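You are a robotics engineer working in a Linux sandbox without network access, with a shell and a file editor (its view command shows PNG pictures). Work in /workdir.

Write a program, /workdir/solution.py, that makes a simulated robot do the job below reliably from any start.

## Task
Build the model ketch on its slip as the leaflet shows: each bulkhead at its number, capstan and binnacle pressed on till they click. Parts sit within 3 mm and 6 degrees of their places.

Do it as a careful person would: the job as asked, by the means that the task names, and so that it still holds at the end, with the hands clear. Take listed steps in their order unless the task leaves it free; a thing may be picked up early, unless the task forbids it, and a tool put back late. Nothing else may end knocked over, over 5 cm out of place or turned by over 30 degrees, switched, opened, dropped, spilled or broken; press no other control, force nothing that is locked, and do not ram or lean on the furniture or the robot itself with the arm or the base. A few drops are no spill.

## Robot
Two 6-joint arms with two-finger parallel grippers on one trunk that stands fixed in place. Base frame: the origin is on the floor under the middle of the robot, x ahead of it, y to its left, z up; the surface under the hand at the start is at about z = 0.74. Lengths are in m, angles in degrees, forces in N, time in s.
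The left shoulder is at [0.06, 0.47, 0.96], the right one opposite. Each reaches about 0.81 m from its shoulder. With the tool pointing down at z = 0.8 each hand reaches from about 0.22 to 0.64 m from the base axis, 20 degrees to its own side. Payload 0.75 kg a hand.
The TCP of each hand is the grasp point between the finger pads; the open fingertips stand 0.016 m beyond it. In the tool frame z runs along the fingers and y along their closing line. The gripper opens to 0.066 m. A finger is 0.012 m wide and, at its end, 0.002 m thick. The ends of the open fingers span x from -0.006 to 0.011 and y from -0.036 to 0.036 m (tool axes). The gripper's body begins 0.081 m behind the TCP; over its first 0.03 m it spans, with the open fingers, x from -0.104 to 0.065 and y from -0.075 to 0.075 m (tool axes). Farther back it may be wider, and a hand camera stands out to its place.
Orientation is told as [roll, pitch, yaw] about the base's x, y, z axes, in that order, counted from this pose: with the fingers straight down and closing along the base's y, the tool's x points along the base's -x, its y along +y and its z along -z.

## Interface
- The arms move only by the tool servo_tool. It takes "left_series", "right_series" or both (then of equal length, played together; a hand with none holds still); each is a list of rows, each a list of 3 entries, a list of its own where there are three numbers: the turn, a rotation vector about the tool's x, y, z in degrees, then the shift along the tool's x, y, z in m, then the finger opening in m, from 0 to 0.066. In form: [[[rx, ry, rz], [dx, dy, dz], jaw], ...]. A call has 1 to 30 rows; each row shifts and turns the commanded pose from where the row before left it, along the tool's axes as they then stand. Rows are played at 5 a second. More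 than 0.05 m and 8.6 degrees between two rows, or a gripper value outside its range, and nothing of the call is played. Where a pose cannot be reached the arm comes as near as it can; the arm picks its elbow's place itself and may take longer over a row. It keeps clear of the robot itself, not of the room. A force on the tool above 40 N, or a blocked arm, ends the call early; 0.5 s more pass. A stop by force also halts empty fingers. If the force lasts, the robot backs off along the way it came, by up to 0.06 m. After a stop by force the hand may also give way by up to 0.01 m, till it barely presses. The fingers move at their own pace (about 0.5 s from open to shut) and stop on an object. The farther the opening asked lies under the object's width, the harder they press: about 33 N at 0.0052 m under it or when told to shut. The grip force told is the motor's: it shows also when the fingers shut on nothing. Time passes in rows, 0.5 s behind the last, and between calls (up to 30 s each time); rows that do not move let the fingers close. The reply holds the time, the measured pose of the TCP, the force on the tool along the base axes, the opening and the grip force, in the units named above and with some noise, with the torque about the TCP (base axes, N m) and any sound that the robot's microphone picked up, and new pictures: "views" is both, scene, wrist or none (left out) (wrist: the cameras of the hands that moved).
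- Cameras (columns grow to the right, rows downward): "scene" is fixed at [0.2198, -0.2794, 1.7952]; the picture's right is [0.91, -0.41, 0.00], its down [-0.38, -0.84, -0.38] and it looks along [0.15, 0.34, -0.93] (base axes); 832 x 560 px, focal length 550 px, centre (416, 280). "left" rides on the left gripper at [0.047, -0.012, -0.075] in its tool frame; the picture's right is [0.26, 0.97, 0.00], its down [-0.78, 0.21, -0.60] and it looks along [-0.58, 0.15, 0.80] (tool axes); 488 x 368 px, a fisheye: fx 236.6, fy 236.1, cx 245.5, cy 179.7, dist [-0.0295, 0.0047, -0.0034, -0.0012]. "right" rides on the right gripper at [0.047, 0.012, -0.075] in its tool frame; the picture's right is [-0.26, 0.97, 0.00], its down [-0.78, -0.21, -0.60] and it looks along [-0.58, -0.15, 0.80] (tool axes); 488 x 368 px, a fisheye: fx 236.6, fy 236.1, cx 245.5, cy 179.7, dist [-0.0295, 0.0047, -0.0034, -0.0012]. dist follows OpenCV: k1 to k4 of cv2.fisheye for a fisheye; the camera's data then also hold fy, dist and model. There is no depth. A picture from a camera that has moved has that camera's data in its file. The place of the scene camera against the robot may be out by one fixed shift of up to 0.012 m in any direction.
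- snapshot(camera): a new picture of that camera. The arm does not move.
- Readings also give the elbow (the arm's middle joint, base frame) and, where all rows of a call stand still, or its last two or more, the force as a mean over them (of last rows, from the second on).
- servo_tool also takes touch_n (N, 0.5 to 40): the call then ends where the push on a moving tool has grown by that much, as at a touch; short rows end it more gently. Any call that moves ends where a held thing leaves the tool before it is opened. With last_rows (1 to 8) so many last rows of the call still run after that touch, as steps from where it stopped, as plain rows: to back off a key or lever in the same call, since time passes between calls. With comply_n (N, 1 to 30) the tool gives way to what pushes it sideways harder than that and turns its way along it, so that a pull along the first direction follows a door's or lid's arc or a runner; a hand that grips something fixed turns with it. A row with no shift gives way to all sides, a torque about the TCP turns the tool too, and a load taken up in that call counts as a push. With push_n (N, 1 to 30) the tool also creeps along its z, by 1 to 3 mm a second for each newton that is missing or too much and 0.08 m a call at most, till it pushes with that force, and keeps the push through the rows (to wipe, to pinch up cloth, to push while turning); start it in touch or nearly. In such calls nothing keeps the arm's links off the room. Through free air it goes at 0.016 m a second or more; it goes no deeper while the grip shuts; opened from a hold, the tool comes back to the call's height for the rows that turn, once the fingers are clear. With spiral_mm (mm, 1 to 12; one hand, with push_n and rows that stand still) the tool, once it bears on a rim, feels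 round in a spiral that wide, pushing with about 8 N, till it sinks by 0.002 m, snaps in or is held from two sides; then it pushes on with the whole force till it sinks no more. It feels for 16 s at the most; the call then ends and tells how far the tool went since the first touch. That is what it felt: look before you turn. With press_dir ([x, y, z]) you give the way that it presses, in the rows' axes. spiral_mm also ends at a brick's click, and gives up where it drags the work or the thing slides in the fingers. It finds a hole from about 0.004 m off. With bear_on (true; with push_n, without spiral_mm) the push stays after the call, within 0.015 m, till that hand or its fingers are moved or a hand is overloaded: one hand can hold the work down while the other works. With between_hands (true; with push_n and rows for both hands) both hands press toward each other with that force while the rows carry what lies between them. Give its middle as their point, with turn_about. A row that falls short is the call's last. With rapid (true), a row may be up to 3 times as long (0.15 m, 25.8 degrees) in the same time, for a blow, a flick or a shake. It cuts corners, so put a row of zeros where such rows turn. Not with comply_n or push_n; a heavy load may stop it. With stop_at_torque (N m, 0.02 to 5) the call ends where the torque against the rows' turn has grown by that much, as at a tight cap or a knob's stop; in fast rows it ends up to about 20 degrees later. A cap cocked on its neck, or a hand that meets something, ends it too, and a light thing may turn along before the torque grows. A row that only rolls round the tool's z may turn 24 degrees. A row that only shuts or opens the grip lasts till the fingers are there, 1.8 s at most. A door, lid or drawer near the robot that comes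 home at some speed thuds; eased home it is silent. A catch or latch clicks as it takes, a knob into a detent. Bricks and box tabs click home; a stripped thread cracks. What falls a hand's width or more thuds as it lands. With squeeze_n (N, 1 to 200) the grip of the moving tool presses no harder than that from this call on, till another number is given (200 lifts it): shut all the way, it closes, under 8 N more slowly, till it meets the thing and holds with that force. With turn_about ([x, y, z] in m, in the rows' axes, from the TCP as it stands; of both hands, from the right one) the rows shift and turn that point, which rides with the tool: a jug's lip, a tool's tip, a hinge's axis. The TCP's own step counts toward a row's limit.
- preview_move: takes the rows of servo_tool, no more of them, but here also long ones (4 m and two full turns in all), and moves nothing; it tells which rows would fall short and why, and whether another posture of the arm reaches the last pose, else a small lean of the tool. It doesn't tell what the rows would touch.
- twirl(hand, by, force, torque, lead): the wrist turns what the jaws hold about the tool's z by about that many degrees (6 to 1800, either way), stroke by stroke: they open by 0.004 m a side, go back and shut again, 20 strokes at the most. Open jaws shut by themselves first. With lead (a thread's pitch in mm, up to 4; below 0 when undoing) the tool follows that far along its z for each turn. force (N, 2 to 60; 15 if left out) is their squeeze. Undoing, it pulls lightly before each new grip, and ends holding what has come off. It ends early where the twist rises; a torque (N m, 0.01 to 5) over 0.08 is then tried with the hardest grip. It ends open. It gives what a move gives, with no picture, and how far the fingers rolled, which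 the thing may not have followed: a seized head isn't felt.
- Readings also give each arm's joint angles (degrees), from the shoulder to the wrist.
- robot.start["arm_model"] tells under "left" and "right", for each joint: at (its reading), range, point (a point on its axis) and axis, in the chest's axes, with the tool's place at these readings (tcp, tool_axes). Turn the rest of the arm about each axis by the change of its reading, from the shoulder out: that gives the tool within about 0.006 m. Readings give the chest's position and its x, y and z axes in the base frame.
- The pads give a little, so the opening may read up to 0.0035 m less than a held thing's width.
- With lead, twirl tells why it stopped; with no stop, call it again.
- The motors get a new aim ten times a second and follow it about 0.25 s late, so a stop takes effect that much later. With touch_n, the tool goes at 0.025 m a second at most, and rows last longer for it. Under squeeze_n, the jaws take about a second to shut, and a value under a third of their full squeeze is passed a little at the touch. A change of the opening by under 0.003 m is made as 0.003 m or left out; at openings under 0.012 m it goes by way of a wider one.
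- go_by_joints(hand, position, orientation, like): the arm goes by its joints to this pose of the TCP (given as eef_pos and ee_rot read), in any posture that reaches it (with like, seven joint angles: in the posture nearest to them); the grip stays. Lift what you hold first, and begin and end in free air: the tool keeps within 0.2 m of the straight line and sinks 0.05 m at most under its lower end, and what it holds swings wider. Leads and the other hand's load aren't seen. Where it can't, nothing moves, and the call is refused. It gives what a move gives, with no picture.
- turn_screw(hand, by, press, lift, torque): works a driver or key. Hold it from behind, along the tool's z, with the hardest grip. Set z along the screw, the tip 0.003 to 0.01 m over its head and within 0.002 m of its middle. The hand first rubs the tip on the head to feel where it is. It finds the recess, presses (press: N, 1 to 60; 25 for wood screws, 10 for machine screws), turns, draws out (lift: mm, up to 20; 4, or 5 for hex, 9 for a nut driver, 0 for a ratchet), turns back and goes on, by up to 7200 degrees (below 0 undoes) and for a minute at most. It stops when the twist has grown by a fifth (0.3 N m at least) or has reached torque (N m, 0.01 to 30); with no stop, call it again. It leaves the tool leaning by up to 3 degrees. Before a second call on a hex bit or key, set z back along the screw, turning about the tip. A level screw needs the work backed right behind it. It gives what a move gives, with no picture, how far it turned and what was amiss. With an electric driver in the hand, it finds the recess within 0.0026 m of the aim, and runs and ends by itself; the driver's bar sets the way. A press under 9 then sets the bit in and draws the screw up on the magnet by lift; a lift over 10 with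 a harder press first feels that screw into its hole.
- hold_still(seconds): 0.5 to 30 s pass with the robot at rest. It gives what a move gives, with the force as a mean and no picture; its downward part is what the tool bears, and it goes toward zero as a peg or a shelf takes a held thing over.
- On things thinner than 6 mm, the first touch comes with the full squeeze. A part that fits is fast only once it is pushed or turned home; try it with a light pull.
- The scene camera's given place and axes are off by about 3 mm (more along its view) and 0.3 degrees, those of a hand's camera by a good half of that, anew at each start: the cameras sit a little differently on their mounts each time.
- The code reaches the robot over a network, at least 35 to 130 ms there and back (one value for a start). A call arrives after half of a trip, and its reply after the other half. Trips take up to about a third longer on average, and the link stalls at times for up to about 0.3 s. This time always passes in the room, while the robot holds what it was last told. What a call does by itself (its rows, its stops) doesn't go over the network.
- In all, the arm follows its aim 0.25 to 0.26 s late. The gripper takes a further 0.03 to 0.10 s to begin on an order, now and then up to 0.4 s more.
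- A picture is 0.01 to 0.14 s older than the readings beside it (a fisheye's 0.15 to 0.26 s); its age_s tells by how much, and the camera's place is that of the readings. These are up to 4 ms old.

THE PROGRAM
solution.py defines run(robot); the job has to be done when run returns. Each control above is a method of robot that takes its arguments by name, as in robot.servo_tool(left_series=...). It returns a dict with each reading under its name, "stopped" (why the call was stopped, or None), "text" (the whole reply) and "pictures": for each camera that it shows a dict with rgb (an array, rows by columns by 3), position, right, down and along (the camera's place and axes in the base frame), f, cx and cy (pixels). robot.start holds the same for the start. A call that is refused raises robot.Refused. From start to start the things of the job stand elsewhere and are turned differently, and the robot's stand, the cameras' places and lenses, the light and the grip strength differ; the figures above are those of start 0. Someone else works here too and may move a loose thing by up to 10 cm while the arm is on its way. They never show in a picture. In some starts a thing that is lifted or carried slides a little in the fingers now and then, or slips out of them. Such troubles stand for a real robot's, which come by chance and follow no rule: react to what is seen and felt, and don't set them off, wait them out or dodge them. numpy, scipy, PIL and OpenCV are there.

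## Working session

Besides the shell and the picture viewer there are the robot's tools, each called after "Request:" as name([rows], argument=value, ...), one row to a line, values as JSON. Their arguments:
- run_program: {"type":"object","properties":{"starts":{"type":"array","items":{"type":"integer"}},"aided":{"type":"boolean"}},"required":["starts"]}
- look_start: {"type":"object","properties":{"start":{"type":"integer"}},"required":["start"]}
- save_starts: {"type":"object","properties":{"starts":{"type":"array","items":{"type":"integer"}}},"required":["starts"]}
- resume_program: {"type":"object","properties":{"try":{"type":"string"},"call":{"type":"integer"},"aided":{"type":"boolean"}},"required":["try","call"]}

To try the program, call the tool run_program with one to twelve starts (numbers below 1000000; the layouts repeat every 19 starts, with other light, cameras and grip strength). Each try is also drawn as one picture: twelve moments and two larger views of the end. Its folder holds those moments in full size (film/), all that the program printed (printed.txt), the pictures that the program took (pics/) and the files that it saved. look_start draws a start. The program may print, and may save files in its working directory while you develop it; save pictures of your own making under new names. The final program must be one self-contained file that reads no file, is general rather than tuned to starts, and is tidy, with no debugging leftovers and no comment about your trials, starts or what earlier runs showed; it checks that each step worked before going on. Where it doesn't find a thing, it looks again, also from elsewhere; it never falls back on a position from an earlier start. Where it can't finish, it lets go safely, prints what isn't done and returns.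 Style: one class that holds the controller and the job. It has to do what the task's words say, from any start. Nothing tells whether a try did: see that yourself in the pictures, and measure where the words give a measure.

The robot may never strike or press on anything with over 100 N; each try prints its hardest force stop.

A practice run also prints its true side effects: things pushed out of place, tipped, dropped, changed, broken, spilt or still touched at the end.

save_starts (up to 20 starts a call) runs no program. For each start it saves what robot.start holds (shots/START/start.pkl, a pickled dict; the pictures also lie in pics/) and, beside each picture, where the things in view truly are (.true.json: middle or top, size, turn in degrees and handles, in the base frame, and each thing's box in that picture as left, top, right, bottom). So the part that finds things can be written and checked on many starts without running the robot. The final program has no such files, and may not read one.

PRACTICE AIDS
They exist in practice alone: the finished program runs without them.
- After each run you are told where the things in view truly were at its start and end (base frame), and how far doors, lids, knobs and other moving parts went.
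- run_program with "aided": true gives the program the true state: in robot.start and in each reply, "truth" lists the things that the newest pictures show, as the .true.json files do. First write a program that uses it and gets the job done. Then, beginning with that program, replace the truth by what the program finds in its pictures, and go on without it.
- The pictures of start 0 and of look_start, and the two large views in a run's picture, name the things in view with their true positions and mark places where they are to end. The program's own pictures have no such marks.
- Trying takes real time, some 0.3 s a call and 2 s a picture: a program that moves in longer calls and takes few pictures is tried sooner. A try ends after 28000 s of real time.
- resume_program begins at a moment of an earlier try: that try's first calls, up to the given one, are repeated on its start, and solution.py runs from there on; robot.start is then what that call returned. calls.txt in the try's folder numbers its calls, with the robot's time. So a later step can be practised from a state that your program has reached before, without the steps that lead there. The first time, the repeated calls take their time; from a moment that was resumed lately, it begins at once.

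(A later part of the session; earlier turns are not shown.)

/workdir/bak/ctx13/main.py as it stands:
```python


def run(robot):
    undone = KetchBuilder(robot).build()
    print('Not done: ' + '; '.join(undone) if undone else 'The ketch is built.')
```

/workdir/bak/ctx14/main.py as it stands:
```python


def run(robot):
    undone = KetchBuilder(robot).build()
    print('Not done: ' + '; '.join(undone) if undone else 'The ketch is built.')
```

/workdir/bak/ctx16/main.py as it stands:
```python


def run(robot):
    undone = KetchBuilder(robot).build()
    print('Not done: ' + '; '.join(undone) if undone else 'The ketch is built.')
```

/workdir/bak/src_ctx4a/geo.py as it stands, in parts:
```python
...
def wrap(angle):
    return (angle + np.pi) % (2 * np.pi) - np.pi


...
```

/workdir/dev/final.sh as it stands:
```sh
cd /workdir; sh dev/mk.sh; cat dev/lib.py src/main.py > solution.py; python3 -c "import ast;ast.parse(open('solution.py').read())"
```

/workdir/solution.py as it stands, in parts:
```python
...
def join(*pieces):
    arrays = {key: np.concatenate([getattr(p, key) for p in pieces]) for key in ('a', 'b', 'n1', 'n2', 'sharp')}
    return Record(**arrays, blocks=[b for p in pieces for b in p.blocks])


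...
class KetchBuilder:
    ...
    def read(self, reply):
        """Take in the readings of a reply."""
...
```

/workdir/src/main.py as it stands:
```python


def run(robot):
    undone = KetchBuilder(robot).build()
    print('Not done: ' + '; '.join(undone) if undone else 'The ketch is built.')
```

```bash
cd /workdir && cat src/find.py src/plan.py
```

```text
    # ------------------------------------------------------------ finding things

    def overview(self, second=False):
        """A picture of the scene camera with the arms swung out of its way; a second one shows what they hid in the first."""
        points = grid_points(np.arange(0.22, 0.65, 0.03), np.arange(-0.55, 0.6, 0.03), [TABLE])
        eye = Record(pose=self.place(self.scene), screens=[])
        for arm in self.arms.values():
            postures = [REST] + [UPRIGHT + np.r_[waist, 0, 0, 0, 0, 0] * DEG for waist in (-30, -60, -90)]
            postures = np.array(postures + [ASIDE] * (arm.name == 'right'))
            free = np.array([in_sight(eye, points, self.screens(arm, q)) for q in postures])
            best = np.argmax(free.mean(1) + 0.04 * postures[:, 0])
            q = postures[np.argmax((free & ~free[best]).sum(1) + postures[:, 0]) if second else best]
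            if not arm.held and np.abs(self.joints(arm) - q).max() > 8 * DEG:
                self.travel(arm, q)
        view = self.snap(self.scene)
        self.set_screens(view)
        return view

    def look(self, point, things=(), sights=(), ranges=(0.15, 0.2), arms=None):
        """A picture of a place from the nearest free hand that can take one."""
        arms = arms or sorted(self.arms.values(), key=lambda arm: np.linalg.norm(arm.shoulder - point))
        for ranges, arm in product((ranges, (0.24, 0.29, 0.35, 0.42)), arms):
            q = None if arm.held else self.viewpoint(arm, point, things, sights, ranges)
            if q is not None:
                self.travel(arm, q, WIDEST)
                view = self.snap(arm.camera)
                view.sight = self.sight(arm.camera, point)
                self.set_screens(view)
                self.observe(view, *self.landmarks(point)[:None if arm.calibrated else 1])
                return view
        raise RuntimeError('no camera has a place to look from')

    def landmarks(self, point):
        """The bases near a point, the nearest first."""
        bases = [(np.linalg.norm(self.middle(base) - point), base) for base in (self.slip, self.rack, self.board) if not base.lost]
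        return [base for distance, base in sorted(bases, key=lambda pair: pair[0]) if distance < 0.33]

    def find(self, thing, views=()):
        """Search for a thing until it is measured again: in the pictures at hand, then in new ones from more and more places."""
        locate = self.locate_bench if thing is self.bench else self.locate_part if thing.host else self.locate_base
        places = [self.middle(thing)[:2]] * thing.known + [(0.4, y) for y in (-0.4, -0.15, 0.15, 0.4)]
        looks = [partial(self.look, np.r_[place, TABLE + 0.03], ranges=(0.26, 0.32)) for place in places if self.arms['left'].calibrated]
        thing.refuted = []
        for look in [None] * bool(views) + [self.overview, *looks, partial(self.overview, True)]:
            try:
                if locate(thing, *([look()] if look else views)):
                    return
            except RuntimeError as trouble:
                print(f'looking for the {thing.name}: {trouble}')
                thing.lost = True
        raise LookupError(f'the {thing.name} is nowhere to be seen')

    def locate_bench(self, bench, view):
        """The bench stands square in front of the robot."""
        spread = play_of((0.025, 0.07, 0), Z * 0.5 * DEG)
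        fits = [seek_shape(view, bench.shape, flat_pose(x, 0.05, TABLE, 0), spread) for x in np.arange(0.55, 0.81, 0.05)]
        scores = coat_scores([view], bench.coats, np.array([fit.pose for fit in fits]))
        fit = fits[np.argmax(scores + [fit.merit for fit in fits])]
        if fit.share > 0.3:
            self.put(bench, None, fit.pose, (0.015, 0.015, 0.3 * MM), (0.05 * DEG, 0.05 * DEG, DEG))
            self.measure(view, bench, 0.3)
        return not bench.lost

    def bench_points(self, view, height):
        """Points at a height over that part of the bench where the view can show loose things."""
        points = grid_points(np.arange(0.1, 0.85, 0.004), np.arange(-0.65, 0.7, 0.004), [TABLE + height])
        x, y, _ = apply(inverse(self.place(self.bench)), points).T
        near = np.linalg.norm(points - view.pose[:3, 3], axis=1) < (0.45 if view.fisheye else np.inf)
        return points[(-0.4 < x) & (x < np.where(np.abs(y) < 0.27, -0.05, 0.08)) & (np.abs(y) < 0.595) & near]

    def key_spots(self, views, thing, key, points, count):
        taken = [apply(self.place(other), c.corners) for other in self.known(thing, self.bench) if not other.lost
                 for c in other.coats if alike(c.colour, key.colour)]
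        return spots(views, key, points, taken, count) if len(points) else []

    def level_pose(self, view, thing, height):
        """Where one picture shows a big thing that stands level at a height over the bench, or None."""
        seeds = [poses_at(point, key, [np.eye(3)], 36) for key in thing.keys
                 for point in self.key_spots([view], thing, key, self.bench_points(view, height + key.centre[2]),
                                             90 if key.size > 0.1 else 6)]
        if not seeds:
            return None
        poses = np.array([poses[coat_scores([view], thing.coats, poses).argmax()] for poses in seeds])
        poses, _ = climb([view], thing, poses, play_of((0.012, 0.012, 0), Z * 4 * DEG), len(poses))
        poses = poses[distinct(thing, poses, 0.02, 8 * DEG)[:6]]
        poses = poses if thing.twin is None else np.r_[poses, poses[:3] @ thing.twin]
        others = self.shapes(self.root(thing), *self.riders(self.root(thing)))
        fits = [seek_shape(view, thing.shape, T, play_of((0.012, 0.012, 2 * MM), Z * 2.5 * DEG), others, 2) for T in poses]
        scores = coat_scores([view], thing.coats, np.array([fit.pose for fit in fits]))
        best = np.argmax(scores + [fit.merit for fit in fits])
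        return fits[best].pose if fits[best].share > 0.45 and scores[best] > min(0.4, 1 - fits[best].share) else None

    def nearby_pose(self, view, base):
        """Where one picture shows the edges of a base, or of the deck on it, around where it was; or None."""
        guide = self.deck if self.deck.parent is base else base
        place, spread = self.place(guide), play_of((0.02, 0.02, 2 * MM), Z * 4 * DEG)
        fits = [seek_shape(view, guide.shape, nudged(place, np.r_[x, y, 0, 0, 0, 3 * yaw]), spread, tries=2)
                for x, y, yaw in product((0, -0.06, 0.06), repeat=3)]
        fit = max(fits, key=lambda fit: fit.merit)
        return fit.pose @ inverse(place) @ self.place(base) if fit.share > 0.4 else None

    def locate_base(self, base, view):
        """The slip's colours do not show under its deck. A rack keeps its way round."""
        T = None if self.deck.parent is base else self.level_pose(view, base, 0)
        if T is None and base.known:
            T = self.nearby_pose(view, base)
        if T is None:
            return False
        yaw = yaw_of(T) + np.pi * (base is self.rack and T[:3, 0] @ base.local[:3, 0] < 0)
        self.put(base, None, flat_pose(*T[:2, 3], TABLE, yaw), (0.015, 0.015, 0.3 * MM), (0.1 * DEG, 0.1 * DEG, 2 * DEG))
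        self.shows(view, base)
        return not self.arms['left'].calibrated or self.verify(base)

    def take_stock(self, view, base):
        """Tell which part stands in which place of a base, by the colours and edges in this picture and earlier ones."""
        parts = [part for part in self.parts if part.store == base.name]
        if parts:
            poses = self.place(base) @ base.places
            shares = np.array([[fit_shape([view], part.shape, T, play_of(MM, DEG), (), (3, 2)).share for T in poses]
                               for part in parts])
            base.stock += np.array([coat_scores([view], part.keys, poses) for part in parts]) + shares - shares.mean(0)
            for k, place in zip(*linear_sum_assignment(base.stock, maximize=True)):
                self.put(parts[k], base, base.places[place], (0.6 * MM, 1.5 * MM, 0.5 * MM), DEG)
                parts[k].lost = base.stock[k, place] < 0.2

    def guess_usual(self, view, part):
        """Suppose a part to be in its store, in its seat or lying level, if the picture suggests it."""
        base, host = self.things.get(part.store), self.things[part.host]
        others = [other.local[:3, 3] for other in self.known(part) if other.parent is base and not other.lost]
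        places = [(base, place) for place in (base.places if base else ())
                  if not any(np.linalg.norm(place[:3, 3] - other) < 0.01 for other in others)]
        places += [(host, part.seat)] * (self.slip is self.root(host) and part.touched)
        if places:
            scores = coat_scores([view], part.coats, np.array([self.place(parent) @ local for parent, local in places]))
            if scores.max() > 0.15:
                self.put(part, *places[scores.argmax()], (0.6 * MM, 1.5 * MM, 0.5 * MM + 4 * MM * part.touched), DEG)
                return True
        T = self.level_pose(view, part, MAT * MM) if part is self.deck else None
        if T is not None:
            self.put(part, None, T, (0.01, 0.01, 3 * MM), 1.5 * DEG)
            self.measure(view, part)
        return T is not None

    def verify(self, thing):
        """Measure a thing from two sides; it counts as lost unless it shows."""
        sights, seen = [], []
        for _ in range(2):
            view = self.look(self.middle(thing), [thing], sights)
            sights.append(view.sight)
            seen.append(self.shows(view, thing))
        thing.lost = seen.count(True) <= seen.count(False)
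        return not thing.lost

    def shows(self, view, thing):
        """Whether a picture shows a thing where it is supposed to be (None: out of sight). Its colours have to show too,
        unless its edges leave no doubt."""
        if self.deck.parent is thing:
            seen = self.observe(view, self.deck)
            return seen['slip'] or seen['deck']
        seen = self.observe(view, thing)[thing.name]
        plain = thing.host is None or (thing.share > 0.75 and thing.store != 'rack')
        return seen and (plain or self.looks_like(view, thing))

    def looks_like(self, view, part):
        """Whether a picture shows a part's colours at its place, and not rather those of another part from its store."""
        place = self.place(part)[None]
        rivals = [coat_scores([view], other.keys, place)[0] for other in self.parts if other.store == part.store == 'rack']
        return bool(coat_scores([view], part.coats, place)[0] > 0.15
                    and coat_scores([view], part.keys, place)[0] + 0.25 > max(rivals, default=-1))

    def likely_places(self, view, part):
        """Where a picture suggests that a part lies, as (score, view, key, pose); parts are laid out on their board."""
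        found, others = [], self.shapes(part)
        for key in part.keys:
            for point in self.key_spots([view], part, key, self.bench_points(view, 0.018), 10):
                poses = poses_at(point, key, part.stances[:, :3, :3], 16)
                poses, scores = climb([view], part, poses, play_of((3 * MM, 3 * MM, 0), Z * 10 * DEG), 4)
                around = project(view, point + grid_points(*[np.linspace(-1, 1, 12) * (key.size + 0.025)] * 2, [0]))
                clutter = np.max([sample(colour_map(view, colour), around) for colour in (key.colour, 'yellow')], 0).mean()
                covered = not in_sight(view, np.array([[*point[:2], TABLE + 0.01]]), others)[0]
                off_board = (np.abs(apply(inverse(self.place(self.board)), point)[:2]) > (0.21, 0.2)).any()
                doubt = 1.5 * max(clutter - (key.size / (key.size + 0.025)) ** 2 / 4, 0) + 0.3 * covered
                if scores[0] - doubt > 0.2:
                    uppermost = max(part.keys, key=lambda key: key.area * np.maximum(key.normals @ poses[0, 2, :3], 0).mean())
                    found.append((scores[0] - doubt - 0.5 * (off_board and not part.touched), view, uppermost, poses[0]))
        return found

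    def locate_part(self, part, *views):
        if self.guess_usual(views[0], part):
            guess = self.middle(part)
            part.lost = not self.verify(part) or np.linalg.norm(self.middle(part) - guess) > 0.015
            if not part.lost:
                return True
        places = [place for view in views for place in self.likely_places(view, part)]
        for _, view, key, T in sorted(places, key=lambda place: -place[0])[:2 + len(views)]:
            point = apply(T, key.centre)
            if sum(np.linalg.norm(point - other) < 0.02 for other in part.refuted) < 2:
                part.refuted.append(point)
                if self.examine(view, part, key, T):
                    return True
        part.known = False
        return False

    def examine(self, first, part, key, T):
        """Look from two sides at what a first picture suggested, and fit the part there in any attitude."""
        point, views = apply(T, key.centre), []
        back = unit(first.pose[:3, 3] - point)
        around = grid_points(*[np.arange(-0.018, 0.019, 0.003)] * 2, [0])
        for heights in (np.arange(-0.018, 0.13 if part.touched else 0.03, 0.003), np.arange(-0.018, 0.019, 0.003)):
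            self.put(part, None, shifted(T, point - apply(T, key.centre)), 0.01, 10 * DEG)
            part.lost = True
            views.append(self.look(point, [part], [view.sight for view in views]))
            points = (point + around[:, None] + np.outer(heights, back / back[2])).reshape(-1, 3)
            found = self.key_spots([first, *views][-2:], part, key, points[points[:, 2] > TABLE], 1)
            if not found:
                return False
            point = found[0]
        fit = any_attitude(views, part, key, point, self.shapes(part))
        solids = [(base.solid, self.place(base)) for base in (self.slip, self.rack, self.board) if not base.lost]
        sunk = max(TABLE - apply(fit.pose, part.solid.points)[:, 2].min(), -clearance([(part.solid, fit.pose)], solids, 0))
        if fit.share > 0.33 and fit.score > min(0.35, 0.6 - fit.share / 2) and sunk < 6 * MM:
            self.put(part, None, fit.pose, 2 * MM, 4 * DEG)
            seen = self.measure(views[1], part, max(0.4, 1 - 1.2 * fit.share)).good
            part.lost = not (seen and any(self.looks_like(view, part) for view in views))
        return not part.lost

    def survey(self):
        """Find everything, and calibrate each arm by looking at the two bases nearest to it."""
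        bases, views = [self.slip, self.board, self.rack], [self.overview()]
        for base in [self.bench] + bases:
            self.find(base, views)
            self.take_stock(views[0], base)
        self.guess_usual(views[0], self.deck)
        for arm in self.arms.values():
            for base in sorted(bases, key=lambda base: np.linalg.norm(self.middle(base) - arm.shoulder))[1::-1]:
                sights = []
                for _ in range(2):
< truncated lines 239-355 >
...= (-tips[..., 2, 2] * (tips[..., 2, 3] > 4 * MM)).max(0)
            index, _ = cheapest(here.reach + np.where(downward > 0.6, other.grasps.costs - 3 * downward, np.inf), here.tightness)
            if index and cheapest(freed.reach + 0.3 * part.grasps.costs, freed.tightness)[1] < 4:
                return other, (here.arms[index[0]], *index[1:])
        return None

    def plan_fit(self, arm, part, turns):
        """The one of these turns in which a held part is best fitted, or None."""
        tools, obstacles = self.seat(part) @ turns @ inverse(part.local), self.obstacles()
        index, _ = cheapest(self.reach_costs(arm, tools, part.entry + 0.04, True),
                            lambda turned: self.gap_cost(arm, tools[turned], arm.width, obstacles))
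        return index and turns[index]

    def plan_press(self, part):
        """The arm, and the pose of its tool in a part's frame, with which the shut fingers' tips bear on the part's top."""
        arms, obstacles, tilts = list(self.arms.values()), self.obstacles(part), np.arange(-60, 61, 15) * DEG
        tips = np.array([[pose(part.top, turn(Z * yaw) @ FINGERS_DOWN @ turn(Y * tilt))
                          @ pose(-Z * FINGERTIP - X * (1.5 - 3.5 * np.sign(tilt)) * MM) for tilt in tilts]
                         for yaw in np.arange(0, 360, 20) * DEG])
        tools = self.place(part) @ tips
        index, _ = cheapest(np.array([self.reach_costs(arm, tools, 0.05, True) for arm in arms]) + 2 * np.abs(tilts),
                            lambda a, *k: self.gap_cost(arms[a], tools[k], 0, obstacles))
        if index is None:
            raise LookupError(f'no way to press the {part.name}')
        return arms[index[0]], tips[index[1:]]

    def on_bench(self, points, margin):
        """Which points lie so far inside the bench's edges."""
        return (np.abs(apply(inverse(self.place(self.bench)), points)[..., :2]) < np.subtract((0.396, 0.596), margin)).all(-1)

    def fit_costs(self, part):
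        """For each arm and grasp, how awkward it is to fit a part that is held so."""
        return self.best_turns(self.seat_options(part)) + part.grasps.costs

    def onward_costs(self, part):
        """The same, with the choice of handing it over first where the grasp leaves room for the other hand."""
        costs, poses, widths = self.fit_costs(part), part.grasps.poses, part.grasps.widths
        onward, wrists = costs.copy(), (poses @ pose(-Z * 0.09))[..., :3, 3]
        for a, k in np.argwhere(np.isinf(costs)):
            spans = np.linalg.norm(wrists - wrists[0, k], axis=2) * np.isfinite(costs[1 - a])
            farthest = zip(*np.unravel_index(np.argsort(-spans, axis=None)[:4], spans.shape))
            if any(spans[t, j] and hands_gap(poses[0, k], widths[k], poses[t, j], widths[j]) > 4 * MM for t, j in farthest):
                onward[a, k] = costs[1 - a].min() + 8 + part.grasps.costs[k]
        return onward

    def plan_detour(self, arm, part, grip, width):
        """How to go on with a part that cannot be fitted as it is held at grip: a method with its arguments, or None."""
        for costs in self.fit_costs, self.onward_costs:
            usable = costs(part)
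            goal, cost = self.plan_relay(arm, part, grip, width, usable)
            meeting, other_cost = self.plan_handover(arm, part, grip, width, usable[int(arm.name == 'left')])
            if min(cost, other_cost) < 20:
                return (self.hand_over, arm, part, *meeting) if other_cost < cost else (self.put_down, arm, part, goal)
        return None

    def plan_handover(self, giver, part, grip, width, usable):
        """Where to hold out a part, and the turn and grasp with which the other hand takes it; and what that costs."""
        taker, fingers, widths = self.other(giver), part.grasps.poses, part.grasps.widths
        costs = np.tile(usable, (len(part.turns), 1))
        for turned, k in np.argwhere(np.isfinite(costs)):
            gap = hands_gap(grip, width, fingers[turned, k], widths[k])
            free = gap > 3 * MM and clearance(way_in(fingers[turned, k], widths[k]), [(part.solid, np.eye(4))], MM, MM) >= MM
            costs[turned, k] += np.exp((5 * MM - gap) / (2 * MM)) if free else np.inf
        turned, k = np.unravel_index(np.argsort(costs, axis=None)[:30], costs.shape)
        random = np.random.default_rng(0)
        holds = np.tile(np.eye(4), (12000, 1, 1))
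        holds[:, :3, :3] = Rotation.random(len(holds), random).as_matrix()
        holds[:, :3, 3] = random.uniform((0.26, -0.15, 0.92), (0.46, 0.15, 1.08), (len(holds), 3))
        giving = self.reach_costs(giver, holds @ grip, 0)
        holds, giving = holds[giving < 1.5], giving[giving < 1.5]
        taking = [self.reach_costs(taker, holds[:, None] @ fingers[turned, k] @ pose(-Z * back), 0) for back in (0, 0.11)]
        obstacles = self.obstacles(part)

        def crowding(h, g):
            tools = holds[h] @ grip, holds[h] @ fingers[turned[g], k[g]] @ pose(-Z * 0.11)
            first, second = [self.bodies(arm, solve_joints(arm.shoulder, tool), WIDEST) for arm, tool in zip((giver, taker), tools)]
            return 0 if min(clearance(first + second, obstacles, 0.05), clearance(first, second, 0.05) + 0.01) >= 0.045 else np.inf

        total = giving[:, None] + np.maximum(*taking) + costs[turned, k]
        index, cost = cheapest(np.where(total < total.min(initial=20) + 1.5, total, np.inf), crowding)
        return index and (holds[index[0]], turned[index[1]], k[index[1]]), cost

    def plan_relay(self, arm, part, grip, width, usable):
        """Where to put down a part that is held at grip, if possible so that it can be taken again in a way that fits;
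        and what that costs, which is 20 or more where it cannot."""
        obstacles, table = self.obstacles(part), [(self.bench.solid, self.place(self.bench))]
        spots = [p for x in np.arange(0.22, 0.56, 0.03) for y in np.arange(-0.56, 0.57, 0.04) for p in [np.array([x, y, TABLE])]]
        spots += [apply(self.place(self.board), (x, y, MAT * MM)) for x in (-0.1, -0.05, 0, 0.05) for y in (0, 0.03, 0.06)]
        room = min(part.solid.radius, 0.035) + 0.02
        ball = solid(lathe([(room / MM, 2), (room / MM, 40)], count=8).blocks, 0.01)
        spots = [p for p in spots if self.on_bench(p, room) and clearance([(ball, pose(p))], obstacles, MM, MM) >= MM]
        spots = np.array([flat_pose(*p, yaw) for p in spots[::len(spots) // 40 + 1] for yaw in np.arange(0, 360, 30) * DEG])
        arms, places, costs, retakes = list(self.arms.values()), [], [], []
        for stance in [*part.stances, *stances(part.shape, [-self.place(part)[2, :3]])] * bool(len(spots)):
            steady = len(places) < len(part.stances) and apply(stance, part.solid.centre)[2] < 0.02
            tools = spots[0] @ stance @ part.grasps.poses
            turned, k = np.nonzero((tools[..., 2, 2] < -0.5) & (np.abs(tools[..., 2, 1]) < 0.2) & np.isfinite(usable).any(0))
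            gaps = np.array([self.gap_cost(arm, tools[i, j], part.grasps.widths[j], table) for i, j in zip(turned, k)])
            again = spots[:, None] @ stance @ part.grasps.poses[turned, k]
            ways = np.stack([self.reach_costs(a, again, 0.07) + gaps + cost[k] for a, cost in zip(arms, usable)], 1)
            onward = ways.min((1, 2), initial=20) if steady else np.full(len(spots), 25)
            tips = min(apply(T, body.points)[:, 2].min() for body, T in hand_bodies(stance @ grip, width + 0.014))
            drop = np.clip(3 * MM - tips, 0, 7 * MM)
            places.append(spots @ shifted(stance, Z * drop))
            costs.append(self.reach_costs(arm, places[-1] @ grip, 0.07) + onward + 200 * drop)
            retakes.append((np.where(ways < onward[:, None, None] + 1, ways, np.inf), again, part.grasps.widths[k], onward))

        def hemmed_in(s, k):
            ways, again, widths, onward = retakes[s]
            free = (np.isfinite(self.gap_cost(arms[a], again[k, g], widths[g], obstacles))
                    for a, g in np.argwhere(np.isfinite(ways[k])))
            return 0 if onward[k] >= 20 or any(free) else 20 - onward[k]

        def tightness(s, k):
            core = apply(places[s][k], (part.solid.points + part.solid.centre) / 2)
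            borne, inland = (self.on_bench(core, margin).all() for margin in (0.01, 0.08))
            clear = borne and clearance([(part.solid, shifted(places[s][k], Z * 0.015))], obstacles, 0.012) >= 0.012
            cost = self.gap_cost(arm, places[s][k] @ grip, width, obstacles) + (not inland) if clear else np.inf
            return cost + hemmed_in(s, k) if np.isfinite(cost) else cost

        index, cost = cheapest(np.array(costs), tightness)
        return index and places[index[0]][index[1]], cost

    # ------------------------------------------------------------ choosing where a base should stand

    def plan_drag(self, base, goal):
        """The arm and grasp that drag a base to the goal, or None. The base may follow only half of the hand's turn."""
        start, riders = self.place(base), self.riders(base)
        step = difference(goal, start)
        path = np.array([nudged(start, step * share) for share in np.linspace(0, 1, 5)])
        others = self.obstacles(base, self.bench, *riders)
        lagging = [nudged(start, step * (1, 1, 1, 1, 1, 0.5) * share) for share in (0.5, 1)]
        if not keeps_clear(base.solid, path, others, 0.01) or not keeps_clear(base.solid, [start] + lagging, others, 0):
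            return None
        here = self.options(base, start, 0.05)
        there = self.options(base, goal, 0.05, riders)
        along = np.array([self.reach_costs(arm, path[:, None, None] @ base.grasps.poses, 0.05).max(0) for arm in here.arms])
        index, _ = cheapest(along + base.grasps.costs, lambda *index: here.tightness(*index) + there.tightness(*index))
        return index and (here.arms[index[0]], *index[1:])

    def plan_tow(self, goal):
        """The arm and the grasp at an end of the slip that bring it nearest to the goal, and its poses on the way; or None.
        The slip turns as friction makes it. The stern goes first, for the hand needs more room there."""
        arms, grips, start = list(self.arms.values()), slip_ends(), self.place(self.slip)
        load = [self.slip] + self.riders(self.slip)
        others, things, obstacles = self.obstacles(*load), self.obstacles(self.bench, *load), self.obstacles()
        paths = np.array([[[start @ np.linalg.matrix_power(flat_pose(x, y, 0, grip[0, 3] * y / 0.16 ** 2), k) for k in range(12)]
                           for x, y in circle(0, 0, 0.015, 12)] for grip in grips])
        tools, misses = paths @ grips[:, None, None], np.reshape([astray(T, goal) for T in paths.reshape(-1, 4, 4)], paths.shape[:3])
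        costs = np.maximum.accumulate([self.reach_costs(arm, tools, 0.04) for arm in arms], -1)
        costs += 100 * misses + 15 * grips[:, 0, 3, None, None]

        @lru_cache(maxsize=None)
        def free(g, way, k):
            if k == 0:
                return clearance([body for back in (0, 0.02, 0.04, 0.06) for body in hand_bodies(tools[g, 0, 0] @ pose(-Z * back), 0.022)],
                                 obstacles, 3 * MM) >= 3 * MM
            return (free(g, way * (k > 1), k - 1) and keeps_clear(self.slip.solid, [start, paths[g, way, k]], things, 0.011)
                    and clearance(hand_bodies(tools[g, way, k], 0.022), others, 8 * MM) >= 8 * MM)

        index, _ = cheapest(np.where(misses < astray(start, goal) - 5 * MM, costs, np.inf), lambda _, *way: 0 if free(*way) else np.inf)
        return index and (arms[index[0]], grips[index[1]], paths[index[1:3]][1:index[3] + 1])

    def riders(self, base):
        """The things that stand on a base."""
        return [thing for thing in self.known() if thing.parent is base or getattr(thing.parent, 'parent', None) is base]

    def plan_stand(self, base, needs):
        """A better place for a base, or None. Each need is a list of ways to meet it: an arm, poses of the tool in the
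        base's frame, their costs and how far they lift. The first need counts the most."""
        start = self.place(base)
        steps = np.array([(x, y, yaw) for x in np.arange(-0.27, 0.1, 0.03) for y in np.arange(-0.16, 0.17, 0.04)
                          for yaw in np.arange(-60, 61, 15) * DEG]).round(6)
        stands = np.array([nudged(start, np.r_[x, y, 0, 0, 0, yaw]) for x, y, yaw in steps])
        moved = np.linalg.norm(steps * (5, 5, 1), axis=1)
        borne = self.on_bench(stands[:, None, :3, 3] + stands[:, None, :3, 0] * [[-0.12], [0.12]], 0.03).all(1)
        stands, moved = stands[borne | (moved == 0)], moved[borne | (moved == 0)]
        costs = moved + 2.0 * (moved > 0)
        for k, ways in enumerate(needs):
            ways = [np.concatenate([(self.reach_costs(arm, some[:, None] @ tools, lift, base is self.slip) + cost).min(1)
                                    for some in np.array_split(stands, len(stands) // 60 + 1)]) for arm, tools, cost, lift in ways]
            costs += np.min(ways + [np.full(len(stands), 14.0 if k else 100.0)], axis=0)
        index, _ = cheapest(costs, lambda k: np.inf if moved[k] and not self.plan_drag(base, stands[k])
                            else 8 * (base is self.slip and not self.towable(stands[k])))
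        return stands[index] if moved[index] else None

    def towable(self, stand):
        """Whether the slip could be towed home from a stand."""
        others = self.obstacles(self.slip, *self.parts)
        return astray(stand, self.slip.home) < 0.03 or any(
            np.isfinite([self.reach_costs(arm, tool, 0.04) for arm in self.arms.values()]).any()
            and clearance(hand_bodies(tool, WIDEST) + hand_bodies(tool @ pose(-Z * 0.06), WIDEST), others, 0.02) >= 0.02
            for tool in (stand @ grip for grip in slip_ends() if grip[0, 3] < 0))

    def seat_needs(self, part):
        """The ways to reach a part's seat, for plan_stand()."""
        picks = np.minimum(self.best_turns(self.pick_options(part)), 6.0) + part.grasps.costs
        seat, ways = inverse(self.place(self.slip)) @ self.seat(part), []
        slant = part.grasps.poses[0, :, 2, 2]
        for arm, costs in zip(self.arms.values(), picks):
            order = np.array([k for k in np.argsort(costs) if slant[k] < -0.3])
            order = order[np.unique(part.grasps.poses[0, order, :3, :3].round(2), axis=0, return_index=True)[1]]
            ways.append((arm, (seat @ part.grasps.poses[:, order]).reshape(-1, 4, 4), np.tile(costs[order], len(part.turns)),
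                         part.entry + 0.04))
        return ways

    def pick_needs(self, part):
        """The ways to reach a part in the rack, for plan_stand()."""
        downward = part.grasps.poses[0, :, 2, 2] < -0.5
        tools = (part.local @ part.grasps.poses[:, downward]).reshape(-1, 4, 4)
        return [(arm, tools, np.tile(part.grasps.costs[downward], len(part.turns)), 0.07) for arm in self.arms.values()]
```

```bash
cd /workdir && cat > dev/wrap.py <<'EOF'
"""Wrap code lines over LIMIT columns inside brackets, keeping the AST.  usage: wrap.py FILE"""
import ast, io, sys, tokenize
LIMIT = 120
path = sys.argv[1]
text = open(path).read()
before = ast.dump(ast.parse(text))
given_up = set()


def analyse(text):
    toks = [t for t in tokenize.generate_tokens(io.StringIO(text).readline) if t.type not in (tokenize.NL, tokenize.COMMENT)]
    stack, info, closes, fdepth = [], [], {}, 0
    for i, t in enumerate(toks):
        if t.type == tokenize.FSTRING_START:
            info.append((list(stack), fdepth)); fdepth += 1; continue
        if t.type == tokenize.FSTRING_END:
            info.append((list(stack), fdepth)); fdepth -= 1; continue
        if t.type == tokenize.OP and t.string in ')]}' and not fdepth:
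            info.append((list(stack), fdepth)); closes[stack.pop()] = i; continue
        info.append((list(stack), fdepth))
        if t.type == tokenize.OP and t.string in '([{' and not fdepth:
            stack.append(i)
    return toks, info, closes


while True:
    lines = text.split('\n')
    row = next((n for n, l in enumerate(lines, 1) if len(l) > LIMIT and l not in given_up), None)
    if row is None:
        break
    toks, info, closes = analyse(text)
    line, options = lines[row - 1], []
    mine = [i for i, t in enumerate(toks) if t.start[0] == row and t.string.strip()]
    for i in mine[1:]:
        t, p, (stack, f) = toks[i], toks[i - 1], info[i]
        if not stack or f or t.string in ')]}' or t.start[1] == p.end[1]:
            continue
        comp = any(toks[j].string == 'for' and info[j][0] == stack for j in range(stack[-1], closes[stack[-1]]))
        inner = any(toks[j].string == 'for' and info[j][0] == stack for j in range(stack[-1], i))
        if t.string == 'for': cost = 0 if not inner else 1
        elif t.string == 'if': cost = 1 if inner else 3
        elif t.string in ('else', 'or'): cost = 3
        elif t.string == 'and': cost = 4
        elif p.string == ',' and not comp: cost = 2
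        elif t.string in ('+', '-', '&', '|') and toks[i + 1].start[1] > t.end[1]: cost = 6
        elif t.string in ('*', '@', '/') and toks[i + 1].start[1] > t.end[1]: cost = 9
        else: continue
        column = toks[stack[-1]].end[1]
        opener = toks[stack[-1]]
        head, tail = line[:t.start[1]].rstrip(), ' ' * column + line[t.start[1]:]
        if len(head) > LIMIT or column >= t.start[1] - 8:
            continue
        shift = column - t.start[1]
        cost += 10 * len(stack) + (25 + (len(tail) - LIMIT) * 0.2 if len(tail) > LIMIT else 0)
        cost += 0.012 * (LIMIT - len(head)) + (1.5 if len(tail.strip()) < 12 else 0) + 0.15 * max(column - 60, 0)
        options.append((cost, i, head, tail, shift))
    if not options:
        given_up.add(line)
        print('cannot wrap:', line)
        continue
    _, i, head, tail, shift = min(options)
    open_after = [j for j in mine if j >= i and j in closes and toks[closes[j]].start[0] > row]
    if open_after:
        for n in range(row, toks[closes[open_after[0]]].start[0]):
            lines[n] = lines[n][-shift:]
    lines[row - 1:row] = [head, tail]
    text = '\n'.join(lines)
assert ast.dump(ast.parse(text)) == before
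open(path, 'w').write(text)
EOF
sh dev/final.sh; cp solution.py v/unwrapped.py; python3 dev/wrap.py solution.py; wc -l solution.py
```

```text
cannot wrap:     """An outline in the plane of the first two axes, drawn out along the third; parts are convex outlines that fill it."""
cannot wrap:     """The bench's slab, the wall at its left end, and the room that the leaflet, the cloths and the next bench take up."""
cannot wrap:         """A thing looks the same in so many turns about its z, and much the same when turned over by twin. A part has its
cannot wrap:         Its store is a base with places that hold such parts. At least that share of its edges shows in a picture. Its top
cannot wrap: # A colour is given against the bench's wood, in logarithms, by its ranges of red less green, blue less green and brightness.
cannot wrap:     """Take the poses whose colours agree best and improve them by random steps; gives them best first, with their scores."""
cannot wrap:         """Postures to pass on the way to the end, with straight moves of the joints between them. Where the start or the
cannot wrap:         """Bring the arm to a posture, or its tool to a pose, keeping clear of everything. If a new opening is given, the
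cannot wrap:         """Add to the push straight down. Each joint is led by as much as it will give, and the tool is kept over its pose."""
cannot wrap:         """A picture of the scene camera with the arms swung out of its way; a second one shows what they hid in the first."""
cannot wrap:         """Search for a thing until it is measured again: in the pictures at hand, then in new ones from more and more places."""
cannot wrap:         """Tell which part stands in which place of a base, by the colours and edges in this picture and earlier ones."""
cannot wrap:         """Whether a picture shows a thing where it is supposed to be (None: out of sight). Its colours have to show too,
cannot wrap:         """Whether a picture shows a part's colours at its place, and not rather those of another part from its store."""
cannot wrap:         """The arm, turn and grasp that get hold of a part, if need be askew by a pose of the tool; and what that costs."""
cannot wrap:         """A loose part that keeps the hands from a part, with the arm, turn and grasp that let it be laid aside; or None."""
cannot wrap:         """The arm, and the pose of its tool in a part's frame, with which the shut fingers' tips bear on the part's top."""
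cannot wrap:         """How to go on with a part that cannot be fitted as it is held at grip: a method with its arguments, or None."""
cannot wrap:         """The arm and the grasp at an end of the slip that bring it nearest to the goal, and its poses on the way; or None.
cannot wrap:         """Shut the fingers on a thing; at first only to a little under its width, so that a miss does not shoot it away."""
cannot wrap:         """Hang a part on the hand that grips it. The fingers square it up and centre it; along them it lies as it may."""
cannot wrap:                                             * attempt) * MM and np.linalg.norm(error[3:]) < 1.5 * DEG and error[2] < part.entry + 7 * MM:
cannot wrap:         """Press a part that stands in its seat with the tips of the shut fingers, which cannot slide along it as a grip does."""
cannot wrap:         """Draw the rack or the slip within reach for a part and for those that follow it; tells whether one was moved."""
2586 solution.py
```

```bash
cd /workdir && sed -n 236,256p src/find.py; sed -n 1,100p src/plan.py; sed -n 78,169p src/world.py; sed -n 1,22p src/move.py
```

```text
            for base in sorted(bases, key=lambda base: np.linalg.norm(self.middle(base) - arm.shoulder))[1::-1]:
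                sights = []
                for _ in range(2):
                    view = self.look(self.middle(base), [base], sights, (0.2, 0.26), [arm])
                    self.take_stock(view, base)
                    sights.append(view.sight)
                    views += [view] * (base is self.board)
            arm.calibrated = True
        for base in bases:
            base.home = self.place(base)
        for part in self.parts:
            if part.lost:
                with suppress(LookupError):
                    self.find(part, views)

    @staticmethod
    def root(thing):
        """What a thing stands on in the end, short of the bench."""
        while thing.parent is not None and not hasattr(thing.parent, 'shoulder'):
            thing = thing.parent
        return thing

    # ------------------------------------------------------------ choosing grasps

    @staticmethod
    def reach_costs(arm, tools, lift, fine=False):
        """How awkward poses of the tool are for the arm, there and lifted; fine work wants a well bent elbow."""
        lifted = tools.copy()
        lifted[..., 2, 3] += lift
        q = solve_joints(arm.shoulder, np.array([tools, lifted])) - arm.errors.sum(0)
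        room = joint_room(q).min(0)
        costs = 2.5 * np.exp(-np.abs(room) / (10 * DEG)) + fine * np.exp(3.5 - q[0, ..., 2] / (15 * DEG))
        return np.where((room > 0) & (tools[..., 2, 2] < 1.1 - fine), costs, np.inf)

    @staticmethod
    def opening(tool, width, obstacles):
        """How far to open the fingers for coming down to a pose, and the gap that this leaves."""
        ways = []
        for opening in min(width + 0.014, WIDEST), width + 0.008:
            gap = 7 * MM
            for height in (0, 0.015, 0.032, 0.05):
                gap = clearance(hand_bodies(shifted(tool, Z * height), opening), obstacles, gap, MM) if gap > MM else 0
            ways.append((gap, opening))
            if gap > 2.5 * MM:
                break
        gap, opening = max(ways)
        return opening, gap

    def gap_cost(self, arm, tool, width, obstacles):
        """How tight it is for the open hand to come down to a pose."""
        opening, gap = self.opening(tool, width, obstacles)
        if gap <= MM or clearance([(HAND[3], arm_frames(arm.shoulder, solve_joints(arm.shoulder, tool)).forearm)], obstacles, 0.01) < 0.01:
            return np.inf
        return 1.4 * np.exp((MM - gap) / (1.5 * MM)) + (opening < width + 0.01)

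    def options(self, thing, at, lift, but=(), fine=False):
        """The grasps of a thing at a pose: how awkward they are (by arm, turn and grasp) and how tight."""
        arms, tools = list(self.arms.values()), at @ thing.grasps.poses
        obstacles = self.obstacles(thing, *but) + [(thing.solid, at)]

        @lru_cache(maxsize=None)
        def tightness(a, turned, k):
            return self.gap_cost(arms[a], tools[turned, k], thing.grasps.widths[k], obstacles)

        return Record(arms=arms, reach=np.array([self.reach_costs(arm, tools, lift, fine) for arm in arms]), tightness=tightness)

    def pick_options(self, part):
        return self.options(part, self.place(part), 0.07)

    def seat_options(self, part):
        return self.options(part, self.seat(part), part.entry + 0.04, fine=True)

    @staticmethod
    def best_turns(options):
        """For each arm and grasp, the cost of its best turn."""
        count, _, grasps = options.reach.shape
        return np.array([[cheapest(options.reach[a, :, k], lambda turned: options.tightness(a, turned, k))[1]
                          for k in range(grasps)] for a in range(count)])

    def seat(self, part):
        """Where a part belongs."""
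        host = self.things[part.host]
        return (self.place(host) if host.host is None or host.parent is self.slip else self.seat(host)) @ part.seat

    def plan_carry(self, part):
        """The arm, turn and grasp that bring a part from where it is to its seat, and what that costs."""
        here, there = self.pick_options(part), self.seat_options(part)
        index, cost = cheapest(here.reach[:, :, None] + there.reach[:, None] + part.grasps.costs,
                               lambda a, t1, t2, k: here.tightness(a, t1, k) + there.tightness(a, t2, k))
        return index and (here.arms[index[0]], index[1], index[3]), cost

    def plan_pick(self, part):
        """The arm, turn and grasp that get hold of a part, if need be askew by a pose of the tool; and what that costs."""
        arms, at = list(self.arms.values()), self.place(part)
        tools, obstacles = at @ part.grasps.poses, self.obstacles(part) + [(part.solid, at)]
        turned, k = np.nonzero((tools[..., 2, 2] < -0.3) & (np.abs(tools[..., 2, 1]) < 0.6))
        tools, widths = tools[turned, k], part.grasps.widths[k]
        shares = np.random.default_rng(part.picks).uniform(-1, 1, (80, 5)) * np.linspace(0, 1, 80)[:, None] ** 0.3
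        skews = np.reshape([skew_of(tool, width, share) for tool, width in zip(tools, widths) for share in shares], (-1, 80, 4, 4))
        tools = tools[:, None] @ skews
        costs = 0.3 * part.grasps.costs[k][:, None] + 1.5 * shares.any(1) + np.linalg.norm(shares * (0.9, 0.9, 3.7, 0.6, 3.4), axis=1)
        dead_ends = 4 * np.isinf(self.onward_costs(part)[:, k, None])
        index, cost = cheapest(np.array([self.reach_costs(arm, tools, 0.07) for arm in arms]) + costs + dead_ends,
                               lambda a, g, s: self.gap_cost(arms[a], tools[g, s], widths[g], obstacles))
        if index is None:
            return None, cost
        a, g, s = index
        return (arms[a], turned[g], k[g], skews[g, s]), cost - dead_ends[a, g, 0]

    def neighbours(self, part):
        """The loose parts near a part."""
        return [other for other in self.known(part) if other.host and self.root(other) is not self.slip
                and np.linalg.norm(self.middle(other) - self.middle(part)) < 0.2]

    def plan_clearing(self, part):
        """A loose part that keeps the hands from a part, with the arm, turn and grasp that let it be laid aside; or None."""
        for other in (other for other in self.neighbours(part) if not other.lost):
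            freed, here = self.options(part, self.place(part), 0.07, [other]), self.pick_options(other)
            tips = other.stances[:, None] @ other.grasps.poses[0] @ pose(Z * FINGERTIP)
            downward = (-tips[..., 2, 2] * (tips[..., 2, 3] > 4 * MM)).max(0)
            index, _ = cheapest(here.reach + np.where(downward > 0.6, other.grasps.costs - 3 * downward, np.inf), here.tightness)

    def put(self, node, parent, local, shift, angle, pivot=None):
        """Start a node's estimate afresh; shift and angle are its standard deviations in the parent's axes."""
        node.parent, node.local, node.known, node.lost = parent, local, True, False
        self.cov[node.slots] = self.cov[:, node.slots] = 0
        self.loosen(node, shift, angle, pivot)

    def hang(self, node, parent, shift, angle):
        """Hang a node on another parent, where it is."""
        self.put(node, parent, inverse(self.place(parent)) @ self.place(node), shift, angle)

    def loosen(self, node, shift, angle, pivot=None):
        """Allow that the node has shifted, and turned about a point of its parent; a round thing's spin never shows."""
        spread = swing(node.local, node.local[:3, 3] if pivot is None else pivot, shift, angle)
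        if len(getattr(node, 'turns', ())) > 2:
            spread[3:] -= np.outer(node.local[:3, 2], node.local[:3, 2] @ spread[3:])
        self.cov[np.ix_(node.slots, node.slots)] += spread @ spread.T

    def motions(self, node, point):
        """How each of the filter's errors shifts and turns a point that rides on the node."""
        out = np.zeros((6, len(self.cov)))
        while node is not None:
            if hasattr(node, 'shoulder'):
                frames = arm_frames(node.shoulder, self.joints(node))
                out[:, node.slots] = np.tile(np.c_[np.cross(frames.axes, point - frames.points), frames.axes].T, 2)
            else:
                axes = self.place(node.parent)[:3, :3]
                out[:3, node.slots[:3]] = out[3:, node.slots[3:]] = axes
                out[:3, node.slots[3:]] = np.cross(axes.T, point - self.place(node)[:3, 3]).T
            node = node.parent
        return out

    def correct(self, errors):
        for node in self.nodes:
            if hasattr(node, 'shoulder'):
                node.errors += errors[node.slots].reshape(2, 6)
            else:
                node.local = nudged(node.local, errors[node.slots])

    # ------------------------------------------------------------ looking

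    def known(self, *but):
        return [thing for thing in self.things.values() if thing.known and not any(thing is other for other in but)]

    def shapes(self, *but):
        return [(thing.shape, self.place(thing)) for thing in self.known(self.bench, *but)]

    def set_screens(self, view):
        """Bring the view's pose up to date and note what the hands hide in it."""
        view.pose = self.place(view.camera)
        view.screens = [screen for arm in self.arms.values() for screen in self.screens(arm, own=arm is view.camera.arm)]

    def screens(self, arm, q=None, own=False):
        frames = arm_frames(arm.shoulder, self.joints(arm) if q is None else q)
        links = [] if own else [(FOREARM, frames.forearm), (UPPER_LINK, frames.upper)]
        return [(hand_screen(round(arm.width, 3), own), frames.tool)] + links

    def measure(self, view, thing, least=None):
        """Fit a thing to a picture and, if it fits, let the filter learn from it."""
        for final in (False, True):
            self.set_screens(view)
            prior = self.place(thing)
            motions = self.motions(thing, prior[:3, 3]) - self.motions(view.camera, prior[:3, 3])
            cov = motions @ self.cov @ motions.T + np.diag(view.camera.error ** 2)
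            fit = match_shape(view, thing.shape, prior, np.linalg.cholesky(cov), self.shapes(thing))
            fit.good = fit.count >= 15 and fit.share >= (least or thing.least)
            thing.share = fit.share * (fit.count >= 60)
            if not fit.good:
                return fit
            gain, step = self.cov @ motions.T @ np.linalg.inv(cov), difference(fit.pose, prior)
            self.correct(gain @ step)
            if final or np.linalg.norm(step[3:]) < 1.5 * DEG:
                self.cov -= gain @ (cov - fit.cov) @ gain.T
                self.cov = (self.cov + self.cov.T) / 2
                self.set_screens(view)
                return fit

    def snap(self, camera):
        view = make_view(self.robot.snapshot(camera=camera.name)['pictures'][camera.name])
        view.camera = camera
        return view

    def observe(self, view, *things):
        """Measure things and what they stand on; tells for each whether it was seen (None: out of sight)."""
        links = []
        for thing in things:
            line = []
            while thing is not None and not hasattr(thing, 'shoulder'):
                line, thing = [thing] + line, thing.parent
            links += [link for link in line if not any(link is other for other in links)]
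        fits = {thing.name: self.measure(view, thing) for thing in links}
        return {name: True if fit.good else False if fit.count >= 30 else None for name, fit in fits.items()}

    # ------------------------------------------------------------ moving
    # The joints have friction, so each trails the motors' aim by a lead that depends on the way it last moved.

    def other(self, arm):
        return self.arms['left' if arm.name == 'right' else 'right']

    def play(self, arm, aims, rest=1, stride=0.045, **options):
        """Lead the motors' aim through these poses, then let the arm come to rest."""
        rows, jaw = [], float(np.clip(arm.jaw, 0, WIDEST))
        for aim in aims:
            step = difference(aim, arm.aim)
            count = int(max(np.linalg.norm(step[:3]) / stride, np.linalg.norm(step[3:]) / (8 * DEG))) + 1
            for _ in range(count):
                shift, angle = (step / count).reshape(2, 3) @ arm.aim[:3, :3]
                rows.append([(angle / DEG).tolist(), shift.tolist(), jaw])
                arm.aim = nudged(arm.aim, step / count)
        rows += [[[0, 0, 0], [0, 0, 0], jaw]] * rest
        for first in range(0, len(rows), 30):
            self.read(self.robot.servo_tool(**{arm.name + '_series': rows[first:first + 30]}, **options))
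            if self.reply['stopped'] or 'out of reach' in self.reply['text']:
                for halted in self.arms.values() if self.reply['stopped'] else [arm]:
```

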